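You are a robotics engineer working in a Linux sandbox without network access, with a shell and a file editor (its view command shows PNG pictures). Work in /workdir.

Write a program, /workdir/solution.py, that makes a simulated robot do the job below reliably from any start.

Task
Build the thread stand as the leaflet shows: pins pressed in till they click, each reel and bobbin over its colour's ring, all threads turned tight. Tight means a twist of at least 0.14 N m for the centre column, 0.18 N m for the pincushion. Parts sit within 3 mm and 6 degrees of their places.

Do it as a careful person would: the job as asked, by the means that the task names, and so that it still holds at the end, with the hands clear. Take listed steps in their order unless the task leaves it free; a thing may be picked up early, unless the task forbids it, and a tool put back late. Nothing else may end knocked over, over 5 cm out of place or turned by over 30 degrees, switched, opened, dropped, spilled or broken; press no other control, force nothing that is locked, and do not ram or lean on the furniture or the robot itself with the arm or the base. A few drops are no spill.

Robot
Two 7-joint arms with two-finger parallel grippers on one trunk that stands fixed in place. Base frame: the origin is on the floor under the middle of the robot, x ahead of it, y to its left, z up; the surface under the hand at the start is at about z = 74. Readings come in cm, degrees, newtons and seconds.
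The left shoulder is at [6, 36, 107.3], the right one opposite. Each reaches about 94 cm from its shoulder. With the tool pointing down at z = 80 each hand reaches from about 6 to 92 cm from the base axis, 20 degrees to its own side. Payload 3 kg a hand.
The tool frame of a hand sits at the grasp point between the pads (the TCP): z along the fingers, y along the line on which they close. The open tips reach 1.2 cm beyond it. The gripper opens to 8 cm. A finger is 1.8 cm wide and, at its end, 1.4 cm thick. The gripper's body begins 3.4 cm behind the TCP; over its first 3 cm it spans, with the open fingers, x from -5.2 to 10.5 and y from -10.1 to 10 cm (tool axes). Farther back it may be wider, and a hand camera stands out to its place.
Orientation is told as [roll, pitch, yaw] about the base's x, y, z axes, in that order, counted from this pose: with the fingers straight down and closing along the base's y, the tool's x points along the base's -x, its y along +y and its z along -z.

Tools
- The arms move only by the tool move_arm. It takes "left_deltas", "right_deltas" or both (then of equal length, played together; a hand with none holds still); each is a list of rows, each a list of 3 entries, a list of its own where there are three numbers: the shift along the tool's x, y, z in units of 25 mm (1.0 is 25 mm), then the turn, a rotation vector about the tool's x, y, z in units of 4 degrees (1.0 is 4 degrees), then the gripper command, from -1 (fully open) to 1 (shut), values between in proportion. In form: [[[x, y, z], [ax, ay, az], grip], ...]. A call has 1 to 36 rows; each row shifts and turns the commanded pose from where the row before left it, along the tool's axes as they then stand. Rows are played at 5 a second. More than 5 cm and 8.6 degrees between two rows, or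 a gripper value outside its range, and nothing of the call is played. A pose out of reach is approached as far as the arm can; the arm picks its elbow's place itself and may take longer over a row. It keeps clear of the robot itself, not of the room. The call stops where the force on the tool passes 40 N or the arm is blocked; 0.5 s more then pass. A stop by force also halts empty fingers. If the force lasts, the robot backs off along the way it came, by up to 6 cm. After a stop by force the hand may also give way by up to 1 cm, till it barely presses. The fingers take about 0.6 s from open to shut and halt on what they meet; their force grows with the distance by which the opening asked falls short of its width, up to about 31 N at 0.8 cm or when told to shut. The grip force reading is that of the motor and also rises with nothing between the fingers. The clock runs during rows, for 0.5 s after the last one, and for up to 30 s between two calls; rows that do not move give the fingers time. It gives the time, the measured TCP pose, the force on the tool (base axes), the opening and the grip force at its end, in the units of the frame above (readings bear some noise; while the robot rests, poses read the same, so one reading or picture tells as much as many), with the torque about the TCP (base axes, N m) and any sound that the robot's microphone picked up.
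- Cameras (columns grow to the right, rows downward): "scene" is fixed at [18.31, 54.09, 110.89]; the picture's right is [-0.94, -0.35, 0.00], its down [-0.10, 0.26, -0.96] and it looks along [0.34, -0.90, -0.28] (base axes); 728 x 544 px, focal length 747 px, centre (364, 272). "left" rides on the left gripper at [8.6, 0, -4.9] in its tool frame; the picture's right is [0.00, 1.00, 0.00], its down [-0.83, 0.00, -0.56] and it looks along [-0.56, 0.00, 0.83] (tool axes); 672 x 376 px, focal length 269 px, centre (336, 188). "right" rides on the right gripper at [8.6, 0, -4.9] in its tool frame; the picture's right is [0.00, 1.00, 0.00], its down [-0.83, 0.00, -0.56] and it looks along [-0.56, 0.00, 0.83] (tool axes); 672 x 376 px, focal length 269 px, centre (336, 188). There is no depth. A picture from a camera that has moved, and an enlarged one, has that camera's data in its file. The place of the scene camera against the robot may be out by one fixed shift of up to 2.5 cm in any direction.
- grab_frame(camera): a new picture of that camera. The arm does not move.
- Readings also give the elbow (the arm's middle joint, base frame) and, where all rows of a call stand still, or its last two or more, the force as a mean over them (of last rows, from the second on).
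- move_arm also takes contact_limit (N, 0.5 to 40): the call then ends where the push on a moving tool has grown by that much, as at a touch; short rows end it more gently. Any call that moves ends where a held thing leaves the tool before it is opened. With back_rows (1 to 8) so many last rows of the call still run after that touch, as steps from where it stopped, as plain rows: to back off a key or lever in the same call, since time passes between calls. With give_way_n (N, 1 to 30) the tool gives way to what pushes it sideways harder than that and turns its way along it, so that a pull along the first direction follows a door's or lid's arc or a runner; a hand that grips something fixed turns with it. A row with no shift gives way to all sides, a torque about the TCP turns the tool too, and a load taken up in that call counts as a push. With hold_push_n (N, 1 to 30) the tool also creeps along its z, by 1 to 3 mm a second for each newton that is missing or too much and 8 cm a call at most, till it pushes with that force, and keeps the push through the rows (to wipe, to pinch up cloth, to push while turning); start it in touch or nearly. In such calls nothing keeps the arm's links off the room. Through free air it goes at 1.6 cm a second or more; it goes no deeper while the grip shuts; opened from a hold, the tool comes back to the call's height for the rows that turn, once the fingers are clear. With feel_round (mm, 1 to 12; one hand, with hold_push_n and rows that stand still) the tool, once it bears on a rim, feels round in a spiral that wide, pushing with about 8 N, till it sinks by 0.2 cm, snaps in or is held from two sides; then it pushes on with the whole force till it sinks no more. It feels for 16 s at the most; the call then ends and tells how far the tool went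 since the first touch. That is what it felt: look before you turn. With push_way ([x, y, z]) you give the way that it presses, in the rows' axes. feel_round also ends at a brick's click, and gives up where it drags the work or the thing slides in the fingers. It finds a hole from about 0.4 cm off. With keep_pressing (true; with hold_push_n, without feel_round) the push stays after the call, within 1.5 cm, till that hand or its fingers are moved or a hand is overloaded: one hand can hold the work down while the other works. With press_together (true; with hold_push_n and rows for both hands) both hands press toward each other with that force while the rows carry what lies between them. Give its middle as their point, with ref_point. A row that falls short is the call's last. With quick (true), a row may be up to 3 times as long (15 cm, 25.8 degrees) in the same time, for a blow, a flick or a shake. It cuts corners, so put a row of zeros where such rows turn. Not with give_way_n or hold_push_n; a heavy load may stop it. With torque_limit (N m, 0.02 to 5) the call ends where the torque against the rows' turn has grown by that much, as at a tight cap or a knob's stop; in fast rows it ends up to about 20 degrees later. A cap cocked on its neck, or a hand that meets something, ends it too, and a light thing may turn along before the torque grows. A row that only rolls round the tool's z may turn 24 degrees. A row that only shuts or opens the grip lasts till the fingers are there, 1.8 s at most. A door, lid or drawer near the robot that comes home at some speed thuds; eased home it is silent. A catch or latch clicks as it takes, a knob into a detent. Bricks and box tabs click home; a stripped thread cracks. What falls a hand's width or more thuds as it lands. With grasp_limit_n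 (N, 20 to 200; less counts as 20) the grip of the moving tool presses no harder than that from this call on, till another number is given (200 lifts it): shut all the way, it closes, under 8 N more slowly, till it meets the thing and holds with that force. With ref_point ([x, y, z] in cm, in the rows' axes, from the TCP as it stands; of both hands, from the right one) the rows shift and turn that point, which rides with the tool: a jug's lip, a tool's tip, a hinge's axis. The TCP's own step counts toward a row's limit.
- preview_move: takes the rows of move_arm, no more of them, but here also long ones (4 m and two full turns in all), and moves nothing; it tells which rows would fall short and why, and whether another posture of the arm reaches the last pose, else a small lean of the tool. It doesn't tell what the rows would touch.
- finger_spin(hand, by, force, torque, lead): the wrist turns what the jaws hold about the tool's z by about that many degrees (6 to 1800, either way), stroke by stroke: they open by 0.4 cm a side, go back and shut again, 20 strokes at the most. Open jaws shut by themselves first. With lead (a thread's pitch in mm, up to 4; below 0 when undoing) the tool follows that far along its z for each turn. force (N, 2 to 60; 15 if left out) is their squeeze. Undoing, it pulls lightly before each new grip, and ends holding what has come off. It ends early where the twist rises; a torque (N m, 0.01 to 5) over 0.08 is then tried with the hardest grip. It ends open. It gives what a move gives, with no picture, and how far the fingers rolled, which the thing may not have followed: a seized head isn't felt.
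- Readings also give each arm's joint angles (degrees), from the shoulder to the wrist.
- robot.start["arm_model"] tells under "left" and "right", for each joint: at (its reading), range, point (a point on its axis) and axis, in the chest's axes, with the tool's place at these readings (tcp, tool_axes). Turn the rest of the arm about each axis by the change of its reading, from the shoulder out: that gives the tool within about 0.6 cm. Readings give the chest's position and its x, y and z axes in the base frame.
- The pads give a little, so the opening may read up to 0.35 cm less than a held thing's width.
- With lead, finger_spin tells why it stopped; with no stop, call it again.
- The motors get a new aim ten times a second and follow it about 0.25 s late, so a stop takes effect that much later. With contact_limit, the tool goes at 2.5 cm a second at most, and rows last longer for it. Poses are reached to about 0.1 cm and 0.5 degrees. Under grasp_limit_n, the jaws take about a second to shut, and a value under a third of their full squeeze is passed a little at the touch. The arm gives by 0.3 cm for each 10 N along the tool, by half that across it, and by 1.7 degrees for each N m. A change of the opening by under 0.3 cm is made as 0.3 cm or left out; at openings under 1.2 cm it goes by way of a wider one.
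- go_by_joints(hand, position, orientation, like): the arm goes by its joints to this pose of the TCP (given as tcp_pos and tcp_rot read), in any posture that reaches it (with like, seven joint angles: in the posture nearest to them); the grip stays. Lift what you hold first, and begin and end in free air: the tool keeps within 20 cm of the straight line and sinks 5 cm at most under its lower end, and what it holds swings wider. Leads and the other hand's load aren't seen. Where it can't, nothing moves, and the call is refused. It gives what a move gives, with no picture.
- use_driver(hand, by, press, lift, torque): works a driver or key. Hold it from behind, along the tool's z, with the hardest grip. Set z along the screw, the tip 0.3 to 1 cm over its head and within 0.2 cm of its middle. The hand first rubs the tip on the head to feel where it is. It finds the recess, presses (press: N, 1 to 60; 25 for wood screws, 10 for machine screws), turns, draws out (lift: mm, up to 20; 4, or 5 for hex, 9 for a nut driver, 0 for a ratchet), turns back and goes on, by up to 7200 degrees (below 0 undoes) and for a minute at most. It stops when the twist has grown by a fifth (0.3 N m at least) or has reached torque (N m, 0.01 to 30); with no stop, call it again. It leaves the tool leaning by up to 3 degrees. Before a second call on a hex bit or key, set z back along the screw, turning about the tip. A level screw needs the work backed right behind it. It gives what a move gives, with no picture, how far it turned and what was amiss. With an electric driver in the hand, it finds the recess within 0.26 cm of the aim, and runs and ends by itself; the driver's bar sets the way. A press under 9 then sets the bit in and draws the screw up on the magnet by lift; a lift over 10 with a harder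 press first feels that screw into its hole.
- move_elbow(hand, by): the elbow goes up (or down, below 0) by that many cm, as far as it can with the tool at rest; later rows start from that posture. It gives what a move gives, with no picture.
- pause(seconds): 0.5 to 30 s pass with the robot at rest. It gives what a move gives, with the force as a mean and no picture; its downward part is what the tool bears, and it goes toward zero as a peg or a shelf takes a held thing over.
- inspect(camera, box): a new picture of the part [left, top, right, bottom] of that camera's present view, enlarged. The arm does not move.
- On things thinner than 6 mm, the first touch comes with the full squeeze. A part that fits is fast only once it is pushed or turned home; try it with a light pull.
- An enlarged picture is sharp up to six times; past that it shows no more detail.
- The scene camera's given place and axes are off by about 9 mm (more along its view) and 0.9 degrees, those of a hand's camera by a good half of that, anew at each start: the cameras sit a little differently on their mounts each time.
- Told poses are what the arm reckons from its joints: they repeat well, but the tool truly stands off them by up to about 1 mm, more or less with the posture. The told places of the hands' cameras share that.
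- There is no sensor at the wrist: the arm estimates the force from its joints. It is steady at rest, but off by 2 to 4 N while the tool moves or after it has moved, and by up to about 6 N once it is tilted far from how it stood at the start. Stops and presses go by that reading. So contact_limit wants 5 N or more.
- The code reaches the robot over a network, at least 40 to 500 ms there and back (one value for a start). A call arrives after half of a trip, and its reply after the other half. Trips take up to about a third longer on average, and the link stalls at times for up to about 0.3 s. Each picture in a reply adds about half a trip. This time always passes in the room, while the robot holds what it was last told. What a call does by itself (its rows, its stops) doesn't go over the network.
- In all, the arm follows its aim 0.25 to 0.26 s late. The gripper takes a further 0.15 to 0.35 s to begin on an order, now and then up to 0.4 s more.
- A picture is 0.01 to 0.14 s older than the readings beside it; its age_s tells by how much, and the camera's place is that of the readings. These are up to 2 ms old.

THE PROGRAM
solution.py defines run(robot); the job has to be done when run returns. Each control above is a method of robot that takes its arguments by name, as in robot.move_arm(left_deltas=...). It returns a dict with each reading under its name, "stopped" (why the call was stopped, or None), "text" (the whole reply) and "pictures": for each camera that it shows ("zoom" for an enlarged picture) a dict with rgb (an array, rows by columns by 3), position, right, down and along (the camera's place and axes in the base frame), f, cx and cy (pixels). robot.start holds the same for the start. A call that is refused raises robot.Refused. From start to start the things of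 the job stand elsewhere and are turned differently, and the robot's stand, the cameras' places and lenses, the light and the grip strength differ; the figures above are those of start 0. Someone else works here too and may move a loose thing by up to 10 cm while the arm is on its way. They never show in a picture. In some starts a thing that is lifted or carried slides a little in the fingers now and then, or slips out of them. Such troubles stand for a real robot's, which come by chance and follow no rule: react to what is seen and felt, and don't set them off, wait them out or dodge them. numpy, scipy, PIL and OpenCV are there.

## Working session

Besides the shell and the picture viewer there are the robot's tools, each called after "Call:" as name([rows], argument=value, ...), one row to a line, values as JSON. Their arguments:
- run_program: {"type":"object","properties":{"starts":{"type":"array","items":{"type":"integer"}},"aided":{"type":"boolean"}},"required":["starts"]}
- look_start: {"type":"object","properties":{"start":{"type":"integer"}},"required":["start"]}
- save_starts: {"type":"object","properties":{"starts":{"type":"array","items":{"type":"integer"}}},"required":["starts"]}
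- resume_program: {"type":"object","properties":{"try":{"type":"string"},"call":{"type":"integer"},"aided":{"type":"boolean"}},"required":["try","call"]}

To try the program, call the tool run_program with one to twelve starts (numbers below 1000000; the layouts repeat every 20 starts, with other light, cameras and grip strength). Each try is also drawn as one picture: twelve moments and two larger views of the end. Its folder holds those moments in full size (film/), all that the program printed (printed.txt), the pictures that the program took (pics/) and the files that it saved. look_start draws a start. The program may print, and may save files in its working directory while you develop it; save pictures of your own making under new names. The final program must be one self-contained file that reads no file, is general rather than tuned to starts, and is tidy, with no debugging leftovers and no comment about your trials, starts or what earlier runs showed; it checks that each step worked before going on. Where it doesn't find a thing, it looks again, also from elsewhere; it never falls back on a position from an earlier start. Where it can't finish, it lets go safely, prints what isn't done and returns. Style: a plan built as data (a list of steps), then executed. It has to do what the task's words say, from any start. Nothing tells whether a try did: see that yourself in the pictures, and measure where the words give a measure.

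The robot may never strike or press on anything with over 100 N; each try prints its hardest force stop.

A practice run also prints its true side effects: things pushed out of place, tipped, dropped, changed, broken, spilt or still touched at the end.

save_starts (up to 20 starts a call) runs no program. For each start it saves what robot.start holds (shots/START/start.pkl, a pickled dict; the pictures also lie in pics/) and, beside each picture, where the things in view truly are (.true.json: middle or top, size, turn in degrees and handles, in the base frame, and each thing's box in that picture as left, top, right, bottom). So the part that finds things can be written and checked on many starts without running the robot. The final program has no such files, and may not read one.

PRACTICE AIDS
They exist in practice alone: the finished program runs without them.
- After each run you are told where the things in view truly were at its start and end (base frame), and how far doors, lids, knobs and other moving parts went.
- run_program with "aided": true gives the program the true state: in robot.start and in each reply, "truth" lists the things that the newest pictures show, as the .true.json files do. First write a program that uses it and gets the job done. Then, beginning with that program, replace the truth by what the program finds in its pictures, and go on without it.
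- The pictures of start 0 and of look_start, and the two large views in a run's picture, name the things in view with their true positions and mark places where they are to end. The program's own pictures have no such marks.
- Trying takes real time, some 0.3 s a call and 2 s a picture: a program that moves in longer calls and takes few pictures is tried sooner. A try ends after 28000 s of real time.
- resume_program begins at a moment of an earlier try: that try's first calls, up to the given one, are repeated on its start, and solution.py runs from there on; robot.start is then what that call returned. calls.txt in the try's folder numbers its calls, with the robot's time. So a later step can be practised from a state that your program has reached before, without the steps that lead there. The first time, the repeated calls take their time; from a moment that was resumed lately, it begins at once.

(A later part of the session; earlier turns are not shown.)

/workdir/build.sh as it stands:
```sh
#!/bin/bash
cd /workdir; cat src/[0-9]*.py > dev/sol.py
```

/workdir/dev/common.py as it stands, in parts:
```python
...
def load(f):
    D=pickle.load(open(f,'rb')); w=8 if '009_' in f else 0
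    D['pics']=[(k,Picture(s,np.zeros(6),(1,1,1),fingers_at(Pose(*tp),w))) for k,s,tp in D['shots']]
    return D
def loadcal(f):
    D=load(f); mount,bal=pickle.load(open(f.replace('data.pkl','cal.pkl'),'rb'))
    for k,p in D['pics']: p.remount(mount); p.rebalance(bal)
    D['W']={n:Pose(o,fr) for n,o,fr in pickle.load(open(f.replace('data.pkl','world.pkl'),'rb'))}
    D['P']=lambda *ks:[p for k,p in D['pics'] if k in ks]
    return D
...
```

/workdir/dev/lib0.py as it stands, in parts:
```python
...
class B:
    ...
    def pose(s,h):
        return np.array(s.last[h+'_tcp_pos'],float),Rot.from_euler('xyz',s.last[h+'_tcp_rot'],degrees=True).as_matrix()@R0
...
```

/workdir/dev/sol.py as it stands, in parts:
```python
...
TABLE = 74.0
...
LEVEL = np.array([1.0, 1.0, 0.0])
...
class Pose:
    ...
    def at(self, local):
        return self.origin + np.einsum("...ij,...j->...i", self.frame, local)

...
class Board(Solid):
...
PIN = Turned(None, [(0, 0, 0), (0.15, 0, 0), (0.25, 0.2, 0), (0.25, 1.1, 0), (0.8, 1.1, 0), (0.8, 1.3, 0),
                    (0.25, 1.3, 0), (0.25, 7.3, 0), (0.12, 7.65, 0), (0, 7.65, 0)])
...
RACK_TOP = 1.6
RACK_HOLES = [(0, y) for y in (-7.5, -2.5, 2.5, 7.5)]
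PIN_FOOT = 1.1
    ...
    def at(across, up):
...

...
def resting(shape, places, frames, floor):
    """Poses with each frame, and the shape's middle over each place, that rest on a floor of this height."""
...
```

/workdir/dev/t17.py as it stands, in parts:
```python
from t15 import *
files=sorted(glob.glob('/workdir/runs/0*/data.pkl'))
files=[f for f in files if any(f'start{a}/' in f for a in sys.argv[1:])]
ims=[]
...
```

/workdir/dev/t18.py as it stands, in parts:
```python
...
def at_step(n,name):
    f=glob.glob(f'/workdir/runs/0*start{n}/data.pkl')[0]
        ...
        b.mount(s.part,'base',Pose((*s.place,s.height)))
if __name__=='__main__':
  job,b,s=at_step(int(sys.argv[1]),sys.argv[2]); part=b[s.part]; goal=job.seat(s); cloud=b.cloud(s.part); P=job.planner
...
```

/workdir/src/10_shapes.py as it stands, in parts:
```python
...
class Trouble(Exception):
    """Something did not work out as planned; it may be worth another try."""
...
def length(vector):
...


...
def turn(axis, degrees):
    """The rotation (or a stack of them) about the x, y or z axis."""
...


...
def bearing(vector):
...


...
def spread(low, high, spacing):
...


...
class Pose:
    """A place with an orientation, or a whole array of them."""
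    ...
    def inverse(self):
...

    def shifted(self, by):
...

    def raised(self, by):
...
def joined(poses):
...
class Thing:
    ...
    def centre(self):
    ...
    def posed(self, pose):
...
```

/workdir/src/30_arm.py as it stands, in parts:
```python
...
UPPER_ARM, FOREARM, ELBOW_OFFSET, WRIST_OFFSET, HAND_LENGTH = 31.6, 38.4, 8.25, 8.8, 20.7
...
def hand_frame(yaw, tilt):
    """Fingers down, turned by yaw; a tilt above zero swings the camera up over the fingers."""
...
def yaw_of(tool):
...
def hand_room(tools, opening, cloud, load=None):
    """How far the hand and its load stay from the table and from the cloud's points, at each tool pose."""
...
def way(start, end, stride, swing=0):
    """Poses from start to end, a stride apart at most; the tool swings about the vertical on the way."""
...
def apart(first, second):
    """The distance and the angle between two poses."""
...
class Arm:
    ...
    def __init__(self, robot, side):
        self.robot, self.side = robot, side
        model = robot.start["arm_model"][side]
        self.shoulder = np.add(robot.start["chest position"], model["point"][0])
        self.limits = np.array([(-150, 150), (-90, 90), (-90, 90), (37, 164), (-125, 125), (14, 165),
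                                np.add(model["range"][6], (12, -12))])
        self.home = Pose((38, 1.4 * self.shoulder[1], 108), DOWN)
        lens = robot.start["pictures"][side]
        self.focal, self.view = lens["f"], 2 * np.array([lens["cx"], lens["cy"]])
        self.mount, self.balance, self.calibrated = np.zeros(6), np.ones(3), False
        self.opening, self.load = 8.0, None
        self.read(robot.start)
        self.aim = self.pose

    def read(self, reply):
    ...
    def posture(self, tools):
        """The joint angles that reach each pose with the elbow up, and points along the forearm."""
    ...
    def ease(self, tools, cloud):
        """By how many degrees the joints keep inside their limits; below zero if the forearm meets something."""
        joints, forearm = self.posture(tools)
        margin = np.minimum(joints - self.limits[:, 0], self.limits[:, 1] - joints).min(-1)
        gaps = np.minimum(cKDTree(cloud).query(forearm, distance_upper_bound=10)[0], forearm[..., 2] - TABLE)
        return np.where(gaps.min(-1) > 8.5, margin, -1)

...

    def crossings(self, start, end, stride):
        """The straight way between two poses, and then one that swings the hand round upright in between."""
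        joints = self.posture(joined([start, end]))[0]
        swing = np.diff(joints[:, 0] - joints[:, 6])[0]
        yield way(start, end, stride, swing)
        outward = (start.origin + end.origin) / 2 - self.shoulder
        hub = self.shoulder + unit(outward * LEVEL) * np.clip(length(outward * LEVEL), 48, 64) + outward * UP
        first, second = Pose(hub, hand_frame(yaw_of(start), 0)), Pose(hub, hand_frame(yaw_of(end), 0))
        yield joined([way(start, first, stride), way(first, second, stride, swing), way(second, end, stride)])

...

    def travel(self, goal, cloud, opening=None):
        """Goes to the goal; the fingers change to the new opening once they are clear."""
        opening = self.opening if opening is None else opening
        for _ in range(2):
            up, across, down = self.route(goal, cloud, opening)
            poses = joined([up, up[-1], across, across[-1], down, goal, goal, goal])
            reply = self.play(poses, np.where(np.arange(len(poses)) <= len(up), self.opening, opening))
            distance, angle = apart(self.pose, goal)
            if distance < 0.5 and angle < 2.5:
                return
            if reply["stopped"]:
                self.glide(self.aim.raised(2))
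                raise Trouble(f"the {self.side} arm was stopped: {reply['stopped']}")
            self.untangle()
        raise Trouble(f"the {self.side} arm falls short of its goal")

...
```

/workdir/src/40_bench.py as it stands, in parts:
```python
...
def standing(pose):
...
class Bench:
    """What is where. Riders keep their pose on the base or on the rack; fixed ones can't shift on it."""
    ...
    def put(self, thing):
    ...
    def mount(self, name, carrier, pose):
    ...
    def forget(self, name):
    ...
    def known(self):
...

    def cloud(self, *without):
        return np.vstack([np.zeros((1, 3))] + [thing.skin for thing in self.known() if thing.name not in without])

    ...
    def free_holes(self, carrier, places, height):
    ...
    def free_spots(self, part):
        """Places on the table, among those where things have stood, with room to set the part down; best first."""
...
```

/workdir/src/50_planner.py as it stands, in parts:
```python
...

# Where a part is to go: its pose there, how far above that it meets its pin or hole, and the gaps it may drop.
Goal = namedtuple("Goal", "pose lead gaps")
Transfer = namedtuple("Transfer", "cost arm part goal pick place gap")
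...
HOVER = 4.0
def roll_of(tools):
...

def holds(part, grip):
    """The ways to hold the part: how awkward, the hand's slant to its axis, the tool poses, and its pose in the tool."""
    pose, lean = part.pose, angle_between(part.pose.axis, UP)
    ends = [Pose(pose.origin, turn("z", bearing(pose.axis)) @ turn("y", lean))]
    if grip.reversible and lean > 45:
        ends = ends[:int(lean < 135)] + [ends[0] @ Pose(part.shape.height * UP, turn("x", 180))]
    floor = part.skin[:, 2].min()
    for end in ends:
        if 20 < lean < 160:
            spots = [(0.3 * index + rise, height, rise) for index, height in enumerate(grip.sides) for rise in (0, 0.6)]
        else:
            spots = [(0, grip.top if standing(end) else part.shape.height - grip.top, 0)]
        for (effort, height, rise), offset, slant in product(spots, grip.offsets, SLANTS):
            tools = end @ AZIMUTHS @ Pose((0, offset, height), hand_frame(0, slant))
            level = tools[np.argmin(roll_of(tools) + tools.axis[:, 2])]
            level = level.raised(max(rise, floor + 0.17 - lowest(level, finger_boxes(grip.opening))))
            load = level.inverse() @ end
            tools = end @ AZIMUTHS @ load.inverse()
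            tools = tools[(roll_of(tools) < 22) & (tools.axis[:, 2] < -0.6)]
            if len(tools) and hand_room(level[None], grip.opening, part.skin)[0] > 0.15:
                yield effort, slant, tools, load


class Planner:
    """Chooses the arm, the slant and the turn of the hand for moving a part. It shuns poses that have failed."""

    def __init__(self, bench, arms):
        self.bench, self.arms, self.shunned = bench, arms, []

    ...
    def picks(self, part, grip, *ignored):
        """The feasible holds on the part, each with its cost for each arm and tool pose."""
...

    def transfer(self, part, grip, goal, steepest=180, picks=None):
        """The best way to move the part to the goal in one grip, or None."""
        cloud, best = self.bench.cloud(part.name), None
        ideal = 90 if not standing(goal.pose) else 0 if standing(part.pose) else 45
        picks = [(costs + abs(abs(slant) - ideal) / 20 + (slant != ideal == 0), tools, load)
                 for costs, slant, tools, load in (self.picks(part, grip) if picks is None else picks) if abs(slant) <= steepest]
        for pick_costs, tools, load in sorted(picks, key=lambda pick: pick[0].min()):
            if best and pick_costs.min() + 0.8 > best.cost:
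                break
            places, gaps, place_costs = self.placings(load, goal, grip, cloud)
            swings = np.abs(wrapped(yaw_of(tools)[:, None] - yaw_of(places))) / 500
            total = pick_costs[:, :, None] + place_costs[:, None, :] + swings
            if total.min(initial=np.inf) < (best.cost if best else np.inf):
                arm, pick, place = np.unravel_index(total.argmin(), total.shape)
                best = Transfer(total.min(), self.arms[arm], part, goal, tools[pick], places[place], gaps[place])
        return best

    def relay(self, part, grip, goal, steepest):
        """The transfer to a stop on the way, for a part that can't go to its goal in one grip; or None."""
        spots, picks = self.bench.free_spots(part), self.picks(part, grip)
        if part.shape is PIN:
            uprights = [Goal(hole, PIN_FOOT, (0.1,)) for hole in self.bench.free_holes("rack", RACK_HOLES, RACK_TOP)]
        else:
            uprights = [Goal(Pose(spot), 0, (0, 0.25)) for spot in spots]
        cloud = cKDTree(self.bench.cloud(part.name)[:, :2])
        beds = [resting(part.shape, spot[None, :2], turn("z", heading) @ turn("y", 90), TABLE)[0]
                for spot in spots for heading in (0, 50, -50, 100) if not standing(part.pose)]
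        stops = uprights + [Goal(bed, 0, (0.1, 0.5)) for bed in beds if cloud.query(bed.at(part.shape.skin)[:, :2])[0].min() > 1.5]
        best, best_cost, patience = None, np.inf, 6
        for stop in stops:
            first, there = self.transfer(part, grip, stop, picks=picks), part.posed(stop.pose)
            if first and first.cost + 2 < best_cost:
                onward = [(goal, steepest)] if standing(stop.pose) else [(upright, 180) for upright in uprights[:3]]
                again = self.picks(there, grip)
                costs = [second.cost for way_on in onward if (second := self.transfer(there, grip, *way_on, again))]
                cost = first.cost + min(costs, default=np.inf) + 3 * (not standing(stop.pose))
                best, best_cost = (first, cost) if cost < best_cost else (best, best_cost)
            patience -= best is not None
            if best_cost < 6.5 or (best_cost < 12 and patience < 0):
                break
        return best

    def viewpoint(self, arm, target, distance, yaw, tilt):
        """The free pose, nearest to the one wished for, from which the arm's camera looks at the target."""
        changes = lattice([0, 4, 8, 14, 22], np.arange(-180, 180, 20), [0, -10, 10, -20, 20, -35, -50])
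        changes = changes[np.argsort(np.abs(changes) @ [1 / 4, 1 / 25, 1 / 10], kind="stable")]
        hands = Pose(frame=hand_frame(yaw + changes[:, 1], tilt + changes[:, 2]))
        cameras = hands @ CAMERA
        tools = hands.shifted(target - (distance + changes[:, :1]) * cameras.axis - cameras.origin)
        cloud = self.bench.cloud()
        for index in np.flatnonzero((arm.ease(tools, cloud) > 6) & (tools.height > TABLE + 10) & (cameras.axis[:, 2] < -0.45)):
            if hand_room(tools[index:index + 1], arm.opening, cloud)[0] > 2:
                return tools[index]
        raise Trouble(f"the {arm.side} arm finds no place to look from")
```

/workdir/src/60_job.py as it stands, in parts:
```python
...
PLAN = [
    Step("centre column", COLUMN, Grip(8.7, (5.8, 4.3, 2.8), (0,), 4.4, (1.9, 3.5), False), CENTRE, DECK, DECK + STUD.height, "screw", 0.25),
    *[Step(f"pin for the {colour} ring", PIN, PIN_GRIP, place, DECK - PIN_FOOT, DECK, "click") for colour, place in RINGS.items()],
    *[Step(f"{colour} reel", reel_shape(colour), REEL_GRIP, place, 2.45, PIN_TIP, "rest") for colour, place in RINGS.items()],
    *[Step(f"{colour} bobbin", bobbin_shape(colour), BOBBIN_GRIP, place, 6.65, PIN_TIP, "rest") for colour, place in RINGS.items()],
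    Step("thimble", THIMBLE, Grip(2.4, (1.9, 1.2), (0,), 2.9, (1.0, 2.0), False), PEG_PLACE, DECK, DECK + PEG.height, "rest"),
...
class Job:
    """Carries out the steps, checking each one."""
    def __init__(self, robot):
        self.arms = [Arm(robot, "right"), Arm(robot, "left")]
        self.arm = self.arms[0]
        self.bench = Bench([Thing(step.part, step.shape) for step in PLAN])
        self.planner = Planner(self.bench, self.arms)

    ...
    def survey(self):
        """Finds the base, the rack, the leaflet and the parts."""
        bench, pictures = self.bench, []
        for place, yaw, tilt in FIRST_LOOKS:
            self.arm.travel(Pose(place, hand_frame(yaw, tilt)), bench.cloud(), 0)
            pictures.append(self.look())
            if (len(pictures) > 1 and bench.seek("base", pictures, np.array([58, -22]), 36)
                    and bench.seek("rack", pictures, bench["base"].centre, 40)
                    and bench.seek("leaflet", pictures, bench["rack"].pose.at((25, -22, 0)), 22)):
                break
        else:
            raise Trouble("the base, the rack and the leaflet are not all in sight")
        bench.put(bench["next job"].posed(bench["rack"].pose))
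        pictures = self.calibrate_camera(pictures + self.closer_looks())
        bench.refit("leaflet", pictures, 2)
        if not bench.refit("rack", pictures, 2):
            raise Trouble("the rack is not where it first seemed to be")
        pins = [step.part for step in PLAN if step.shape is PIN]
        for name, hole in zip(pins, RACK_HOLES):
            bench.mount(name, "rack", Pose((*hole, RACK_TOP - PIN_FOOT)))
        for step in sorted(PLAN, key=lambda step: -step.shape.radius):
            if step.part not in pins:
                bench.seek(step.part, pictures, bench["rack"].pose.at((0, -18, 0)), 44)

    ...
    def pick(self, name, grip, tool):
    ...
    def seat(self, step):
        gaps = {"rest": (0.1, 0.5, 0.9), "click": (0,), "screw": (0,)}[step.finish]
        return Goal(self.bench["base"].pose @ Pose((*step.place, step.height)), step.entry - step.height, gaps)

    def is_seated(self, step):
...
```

```bash
cd /workdir && python - <<'E'
s=open('/workdir/src/30_arm.py').read()
a=s.index('    def crossings(self'); b=s.index('    def travel(self')
s=s[:a]+'''    def sweep(self, start, end, stride):
        """A way on which the wrist goes round the shoulder, so that the joints stay between their values at its ends."""
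        ends = joined([start, end])
        joints, wrists = self.posture(ends)[0], ends.at((0, 0, -HAND_LENGTH)) - self.shoulder
        poses = joined([start, way(start, end, stride / 8, np.diff(joints[:, 0] - joints[:, 6])[0])])
        radii, bearings = (np.linspace(*values, len(poses)) for values in (length(wrists * LEVEL), bearing(wrists)))
        wrists = self.shoulder + radii[:, None] * turn("z", bearings)[..., 0]
        poses = poses.shifted((wrists - poses.at((0, 0, -HAND_LENGTH))) * LEVEL)
        distances, angles = apart(poses[:-1], poses[1:])
        progress = np.cumsum(np.maximum(distances, angles / 2.6))
        marks = spread(0, progress[-1], stride)[1:-1]
        return joined([poses[1 + np.searchsorted(progress, marks)], end])

    def crossings(self, start, end, stride):
        """A sweep from start to end, and then one for which the hand is first set upright."""
        yield self.sweep(start, end, stride)
        first, second = (Pose(pose.origin - HAND_LENGTH * pose.axis * LEVEL, hand_frame(yaw_of(pose), 0)) for pose in (start, end))
        yield joined(self.sweep(*leg, stride) for leg in ((start, first), (first, second), (second, end)))

    def route(self, goal, cloud, opening):
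        """The lowest clear way up, across and down to the goal, as these three legs."""
        slack = min(0, self.ease(self.aim, cloud)) - 6
        for height in min(self.aim.height, goal.height) + np.arange(0, 32, 1.2):
            start, end = (pose.raised(max(0, height - pose.height)) for pose in (self.aim, goal))
            for across in self.crossings(start, end, 1.5):
                poses = joined([start, across])
                if (self.ease(poses, cloud).min() > slack and np.abs(np.diff(self.posture(poses)[0], axis=0)).max() < 40
                        and all(hand_room(poses, width, cloud, self.load).min() > 0.9 for width in {opening, self.opening})):
                    return way(self.aim, start, 1.2), across[(len(across) - 1) % 2::2], way(end, goal, 1.2)
        raise Trouble(f"the {self.side} arm finds no clear way")

'''+s[b:]
s=s.replace('np.where(gaps.min(-1) > 8.5, margin, -1)','np.where(gaps.min(-1) > 8.5, margin, -90)').replace('(37, 164)','(37, 167)')
open('/workdir/src/30_arm.py','w').write(s)

s=open('/workdir/src/50_planner.py').read()
a=s.index('    def relay(self'); b=s.index('    def viewpoint(self')
s=s[:a]+'''    def stops(self, part):
        """Goals at which the part can be put down on its way: those where it stands, and those where it lies."""
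        spots, cloud = self.bench.free_spots(part), cKDTree(self.bench.cloud(part.name)[:, :2])
        if part.shape is PIN:
            uprights = [Goal(hole, PIN_FOOT, (0.1,)) for hole in self.bench.free_holes("rack", RACK_HOLES, RACK_TOP)]
        else:
            uprights = [Goal(Pose(spot), 0, (0, 0.25)) for spot in spots]
        beds = [resting(part.shape, spot[None, :2], turn("z", heading) @ turn("y", 90), TABLE)[0]
                for spot in spots for heading in (0, 50, -50, 100) if not standing(part.pose)]
        return uprights, [Goal(bed, 0, (0.1, 0.5)) for bed in beds if cloud.query(bed.at(part.shape.skin)[:, :2])[0].min() > 1.5]

    def relay(self, part, grip, onward):
        """The transfer to the best stop on the way, or None; onward tells the cost of going on with the part standing there."""
        picks, (uprights, beds) = self.picks(part, grip), self.stops(part)
        best, best_cost, patience = None, np.inf, 6
        for stop in uprights + beds:
            first, there = self.transfer(part, grip, stop, picks), part.posed(stop.pose)
            if cost_of(first) + 2 < best_cost:
                if standing(stop.pose):
                    cost = first.cost + onward(there)
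                else:
                    again = self.picks(there, grip)
                    cost = first.cost + 3 + min(cost_of(self.transfer(there, grip, upright, again)) for upright in uprights[:3])
                best, best_cost = (first, cost) if cost < best_cost else (best, best_cost)
            patience -= best is not None
            if best_cost < 6.5 or patience < 0:
                break
        return best

    def onward(self, grip, goal):
        return lambda part: cost_of(self.transfer(part, grip, goal))

    def next_move(self, part, goal):
        """The transfer that takes the part to its goal or nearer to it, or else takes a neighbour out of its way."""
        grip = self.grips[part.name]
        move = self.transfer(part, grip, goal) or self.relay(part, grip, self.onward(grip, goal))
        for neighbour in sorted(self.bench.loose(), key=lambda thing: length(thing.centre - part.centre))[1:4]:
            if not move and neighbour.name in self.grips and self.picks(part, grip, neighbour.name):
                move = self.relay(neighbour, self.grips[neighbour.name], lambda there: max(0, 18 - length(there.centre - part.centre)))
        if not move:
            raise Trouble(f"no grip on the {part.name} leads to its place")
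        return move

'''+s[b:]
s=s.replace('Goal = namedtuple("Goal", "pose lead gaps")','Goal = namedtuple("Goal", "pose lead gaps steepest", defaults=[180])')
s=s.replace("how far above that it meets its pin or hole, and the gaps it may drop.","how far above that it meets its pin or hole,\n# the gaps that it may drop, and the most that the hand may slant against it.")
s=s.replace('def transfer(self, part, grip, goal, steepest=180, picks=None)','def transfer(self, part, grip, goal, picks=None)').replace('abs(slant) <= steepest','abs(slant) <= goal.steepest')
s=s.replace('''            if best and pick_costs.min() + 0.8 > best.cost:''','''            if pick_costs.min() + 0.8 > cost_of(best):''').replace('(best.cost if best else np.inf)','cost_of(best)')
s=s.replace('''def holds(part, grip):''','''def cost_of(transfer):
    return transfer.cost if transfer else np.inf


def holds(part, grip):''')
s=s.replace('''    def __init__(self, bench, arms):
        self.bench, self.arms, self.shunned = bench, arms, []''','''    def __init__(self, bench, arms, grips):
        self.bench, self.arms, self.grips, self.shunned = bench, arms, grips, []''')
open('/workdir/src/50_planner.py','w').write(s)

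s=open('/workdir/src/40_bench.py').read()
s=s.replace('''    def cloud(self, *without):''','''    def loose(self):
        return [thing for thing in self.known() if isinstance(thing.shape, Turned) and thing.name not in self.riders]

    def copy(self):
        twin = Bench([])
        twin.things, twin.riders, twin.visited = dict(self.things), dict(self.riders), list(self.visited)
        return twin

    def cloud(self, *without):''')
open('/workdir/src/40_bench.py','w').write(s)

s=open('/workdir/src/60_job.py').read()
s=s.replace('Planner(self.bench, self.arms)','Planner(self.bench, self.arms, {step.part: step.grip for step in PLAN})')
s=s.replace('''        return Goal(self.bench["base"].pose @ Pose((*step.place, step.height)), step.entry - step.height, gaps)
''','''        steepest = {"rest": 65, "click": 12, "screw": 0}[step.finish]
        return Goal(self.bench["base"].pose @ Pose((*step.place, step.height)), step.entry - step.height, gaps, steepest)

    def early_move(self, step):
        """A transfer that gets the step's part out of a place where the stand would wall it in; or None."""
        later = Planner(self.bench.copy(), self.arms, self.planner.grips)
        for earlier in PLAN[:PLAN.index(step)]:
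            later.bench.mount(earlier.part, "base", Pose((*earlier.place, earlier.height)))
        part = self.bench[step.part]
        cost_now, cost_later = (min((pick[0].min() for pick in planner.picks(part, step.grip)), default=np.inf)
                                for planner in (self.planner, later))
        if cost_later > max(cost_now + 1, 3):
            return self.planner.relay(part, step.grip, later.onward(step.grip, self.seat(step)))
''')
open('/workdir/src/60_job.py','w').write(s)
E
cat > dev/t15.py <<'E'
from common import *
import re
class R: pass
def world(f):
    D=pickle.load(open(f,'rb')); r=R(); r.start=D['start']; job=Job(r); b=job.bench
    W={n:Pose(o,fr) for n,o,fr in pickle.load(open(f.replace('data.pkl','world.pkl'),'rb'))}
    if 'start30' in f: W['centre column']=W['centre column']@Pose((0,0,8.5),turn('x',180))
    for n in ('base','rack','leaflet'): b.put(b[n].posed(W[n]))
    b.put(b['next job'].posed(W['rack']))
    for s,h in zip([s for s in PLAN if s.shape is PIN],RACK_HOLES): b.mount(s.part,'rack',Pose((*h,0.5)))
    for s in PLAN:
        if s.part in W: b.put(b[s.part].posed(W[s.part]))
    return job,D
def tilt(t): return np.degrees(np.arctan2(t.frame[2,0],-t.frame[2,2]))
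ab=lambda n:n[:1]+n.split()[-1][:2]
def simulate(job,tr,kind):
    b=job.bench; a=tr.arm; part=tr.part; goal=tr.goal; grip=job.planner.grips[part.name]
    for o in job.arms:
        if o is not a and apart(o.aim,o.home)[0]>1: o.route(o.home,b.cloud(),o.opening); o.aim=o.home
    a.route(tr.pick.raised(HOVER),b.cloud(),grip.opening); a.aim=tr.pick; a.opening=grip.opening
    a.load=part.posed(tr.pick.inverse()@part.pose); b.forget(part.name)
    up,ac,dn=a.route(tr.place.raised(goal.lead+1.2-tr.gap),b.cloud(),a.opening)
    a.load=None; a.aim=tr.place; b.put(part.posed(goal.pose))
    if tr.cost>5 or kind or a.side=='left': return f" {ab(part.name)}:{'L' if a.side=='left' else ''}{kind}{'' if standing(goal.pose) else 'Y'}{tilt(tr.pick):.0f}{'r%.0f'%roll_of(tr.pick) if roll_of(tr.pick)>2 else ''}/{tilt(tr.place):.0f}{'g%.1f'%tr.gap if tr.gap>.1 else ''}c{tr.cost:.1f}"
    return ''
def whole(job):
    b=job.bench; msg=''
    for a in job.arms: a.aim=a.home
    for s in PLAN[5:]:
        tr=job.early_move(s)
        if tr: msg+=simulate(job,tr,'E')
    for s in PLAN:
        try:
          for k in range(6):
            goal=job.seat(s); tr=job.planner.next_move(b[s.part],goal); direct=tr.goal is goal
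            msg+=simulate(job,tr,'' if direct else 'R')
            if direct: break
          else: msg+=' LOOP'
        except Trouble as e: msg+=f' FAIL {s.part}: {e}'; job.arms[0].load=job.arms[1].load=None
        b.mount(s.part,'base',Pose((*s.place,s.height)))
    return msg
if __name__=='__main__':
  files=sorted(glob.glob('/workdir/runs/0*/data.pkl'))
  if len(sys.argv)>1: files=[f for f in files if any(f'start{a}/' in f for a in sys.argv[1:])]
  for f in files:
    job,D=world(f); t0=time.time()
    print(f[23:25],whole(job),round(time.time()-t0),flush=True)
E
./build.sh; export OMP_NUM_THREADS=1; cd dev; (timeout 570 python t15.py 20 21 22 23 24 25 26 27 28 29 > /tmp/a1.txt 2>&1 &  timeout 570 python t15.py 30 31 32 33 34 35 36 37 38 39 > /tmp/a2.txt 2>&1; wait); cat /tmp/a1.txt /tmp/a2.txt
```

```text
20  cco:RY25/25c5.6 cco:R-25r10/65c5.5 gre:22/22c5.2 gbo:22/22c5.3 bbo:22/22c6.0 tth:R12/12c4.1 tth:L45/45c12.2 ppi:R22/22c4.3 ppi:L0/-0c7.8 104
21  cco:R45/-45c3.6 rre:32/32c5.6 tth:45/45c6.6 32
22  cco:R45/-45c3.8 gre:22/22c5.2 bbo:22/22c5.1 tth:L32/32g0.5c13.9 ppi:R-22/-22c3.9 33
23  cco:R45/-45c3.9 tth:45/45c6.5 ppi:R12/12c3.4 33
24  bre:R0/-0c3.4 cco:RY25/25c3.8 cco:R45/-45c3.7 tth:L45/45c12.4 85
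25  bbo:E0/-0c2.7 cco:LR45/-45c9.8 tth:-22/-22g0.9c7.7 51
26  cco:LR-25r10/65c11.3 gbo:12/12c5.4 ybo:32/32c5.6 tth:32/32g0.9c10.3 ppi:R-12/-12c3.5 40
27  cco:R45/-45c3.9 tth:32/32g0.5c8.0 ppi:R12/12c3.5 45
28  cco:R45/-45c3.6 tth:R12/12c3.4 tth:L45/45c12.3 ppi:R12/12c3.5 55
29  cco:R-25r10/65c9.4 tth:R12/12c4.9 tth:L45/45c12.3 ppi:L0/-0c7.7 59
30  cco:R-25/65c3.8 tth:R0/-0c2.5 tth:32/32g0.9c10.0 ppi:R-12/-12c3.7 49
31  cco:R-25/65c4.6 gre:12/12c5.2 tth:45/45g0.5c8.3 ppi:R-12/-12c3.5 41
32  cco:R45/-45c3.5 tth:45/45c6.3 ppi:R12/12c3.4 37
33  cco:R-25/65c3.6 tth:R12/12c3.8 tth:L45/45c12.3 42
34  cco:RY-0/-0c2.8 cco:R45/-45c3.7 rbo:22/22c5.0 tth:45/45g0.5c7.9 65
35  cco:R45/-45c4.5 tth:45/45c6.4 41
36  cco:R45/-45c4.0 tth:R0/-0c1.7 tth:L45/45c13.7 44
37  cco:LR45/-45c11.1 tth:L45/45c12.3 42
38  cco:R45/-45c3.9 gbo:12/12c5.1 tth:32/32g0.9c10.3 ppi:R-12/-12c3.6 44
39  cco:RY-0r10/-0c4.9 cco:R-25/65c3.9 gre:-22/-22c5.0 rre:22/22c5.4 gbo:45/45c7.5 ybo:22/22c5.4 tth:R0/-0c2.5 tth:L45/45c12.5 ppi:L0/-0c7.7 100
```

```bash
cd /workdir/dev && export OMP_NUM_THREADS=1 && cat > t20.py <<'E'
from t18 import *
for n in (23,27,28,32,30):
    job,b,s=at_step(n,'pincushion'); p=b['pincushion']; t=Pose(p.pose.origin+3.2*UP,DOWN)
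    print(n,p.centre.round(1),job.arms[0].posture(t)[0].round(),b['leaflet'].pose.origin.round())
E
python t20.py; cat /workdir/runs/012_start30/printed.txt | head -40;  cat /workdir/runs/013_start30/printed.txt | head -60
```

```text
23 [ 47.9 -51.7  76.6] [-20.  22.   0. 145.   0.  13. -20.] [ 81. -19.  74.]
27 [ 43.5 -48.9  76.6] [-19.  18.   0. 154.   0.   8. -19.] [ 78. -28.  74.]
28 [ 44.8 -48.1  76.6] [-17.  19.   0. 153.   0.   9. -17.] [ 84. -28.  74.]
32 [ 49.7 -37.   76.6] [ -1.  21.   0. 147.   0.  12.  -1.] [ 83. -26.  74.]
30 [ 42.6 -48.   76.6] [-18.  17.   0. 156.   0.   6. -18.] [ 74. -29.  74.]
[6.7, 10.5, 8.7, 133.5, -6.7, 40.5, -29.6]
PV every row is in reach
go right [ 34.36 -29.61  86.21] err [-0.01  0.01  0.1 ] [-0.2  0.2  0.2] F [1.2, -1.5, -0.2] M [0.27, 0.08, -0.05] w 0.0 stop - []
   J [-19.5, -2.1, 62.2, 167.6, 104.5, -16.4, -43.8] [11.01, -30.0, 138.99] None
PV right hand would fall short: row 9, 10 (row 9: joint 5, 6 at its end (1 is at the shoulder); short by 0.5 cm and 4.0 degrees; another posture of the arm reaches the last pose)
go right [ 39.84 -33.72  88.3 ] err [-0.9   0.67 -0.47] [  1.1  -4.4 -10.3] F [0.3, 1.1, 0.5] M [-0.04, -0.02, 0.05] w 0.0 stop - ['right hand out of reach, approached as far as the arm can: row 9 (row 9: joint 5, 6 at its end (1 is at the shoulder); short by 0.5 cm and 4.0 degrees)']
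   J [-18.8, 12.7, 30.1, 137.2, 163.4, -32.7, -194.9] [20.5, -36.61, 136.6] None
PV right hand would fall short: row 7, 8, 9 (row 7: joint 5, 6 at its end (1 is at the shoulder); short by 3.7 cm and 7.0 degrees; another posture of the arm reaches the last pose)
go right [52.66 -4.01 89.01] err [-4.67 -9.81 -0.62] [-1.6  6.4 19.6] F [0.1, -0.2, -0.8] M [0.08, -0.12, -0.04] w 0.0 stop - ['right hand out of reach, approached as far as the arm can: row 7 (row 7: joint 5, 6 at its end (1 is at the shoulder); short by 3.7 cm and 7.0 degrees)']
   J [37.4, 24.0, -2.8, 114.4, 163.1, -32.7, -131.6] [22.51, -23.92, 132.8] None
PV right hand would fall short: row 1, 2, 3, 4, 5, 6, 7 (row 1: joint 5, 6 at its end (1 is at the shoulder); short by 1.5 cm and 6.0 degrees; another posture of the arm reaches the last pose)
go right [58.14 -8.12 91.1 ] err [-9.92 -5.66 -2.69] [  6.  -18.8 -48.2] F [-0.5, -1.0, -1.1] M [0.13, -0.16, -0.06] w 0.0 stop - ['right hand out of reach, approached as far as the arm can: row 1 (row 1: joint 5, 6 at its end (1 is at the shoulder); short by 1.5 cm and 6.0 degrees)']
   J [36.6, 24.2, -2.1, 114.1, 163.0, -32.6, -132.8] [22.6, -23.99, 132.81] None
thimble [30.3, 24.9, -14.6, 123.8, -19.7, 21.3, 65.2] []
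thimble [2.4, 31.0, 8.8, 104.0, -8.3, 49.9, -14.1] []
reel pin [19.6, 12.2, 9.2, 137.6, -15.2, 16.0, 22.2] []
reel pin [14.4, 25.7, 16.6, 107.2, -14.3, 57.8, -21.2] []
rack [11.6, 21.5, 20.3, 120.6, -8.4, 35.1, -22.9] []
rack [23.4, 30.3, 12.7, 100.3, -2.6, 59.0, 26.2] []
leaflet [11.8, 6.0, 2.6, 130.9, -8.6, 29.2, 21.6] []
leaflet [-2.7, 8.9, -0.7, 126.6, 7.6, 35.4, -29.1] []
go right [ 50 -48  98] err [0.03 0.02 0.06] [ 0.1 -0.2 -0. ] F [0.6, 1.0, 0.0] M [0.07, 0.06, -0.07] w 0.0 stop - []
pincushion [-59.0, -13.7, 66.6, 160.0, -24.4, 31.2, 118.0] []
pincushion [-66.5, -12.0, 56.8, 153.1, 18.1, 34.5, 114.6] []
pincushion [-119.7, -83.4, 93.9, 111.3, 59.0, 99.0, 118.8] []
```

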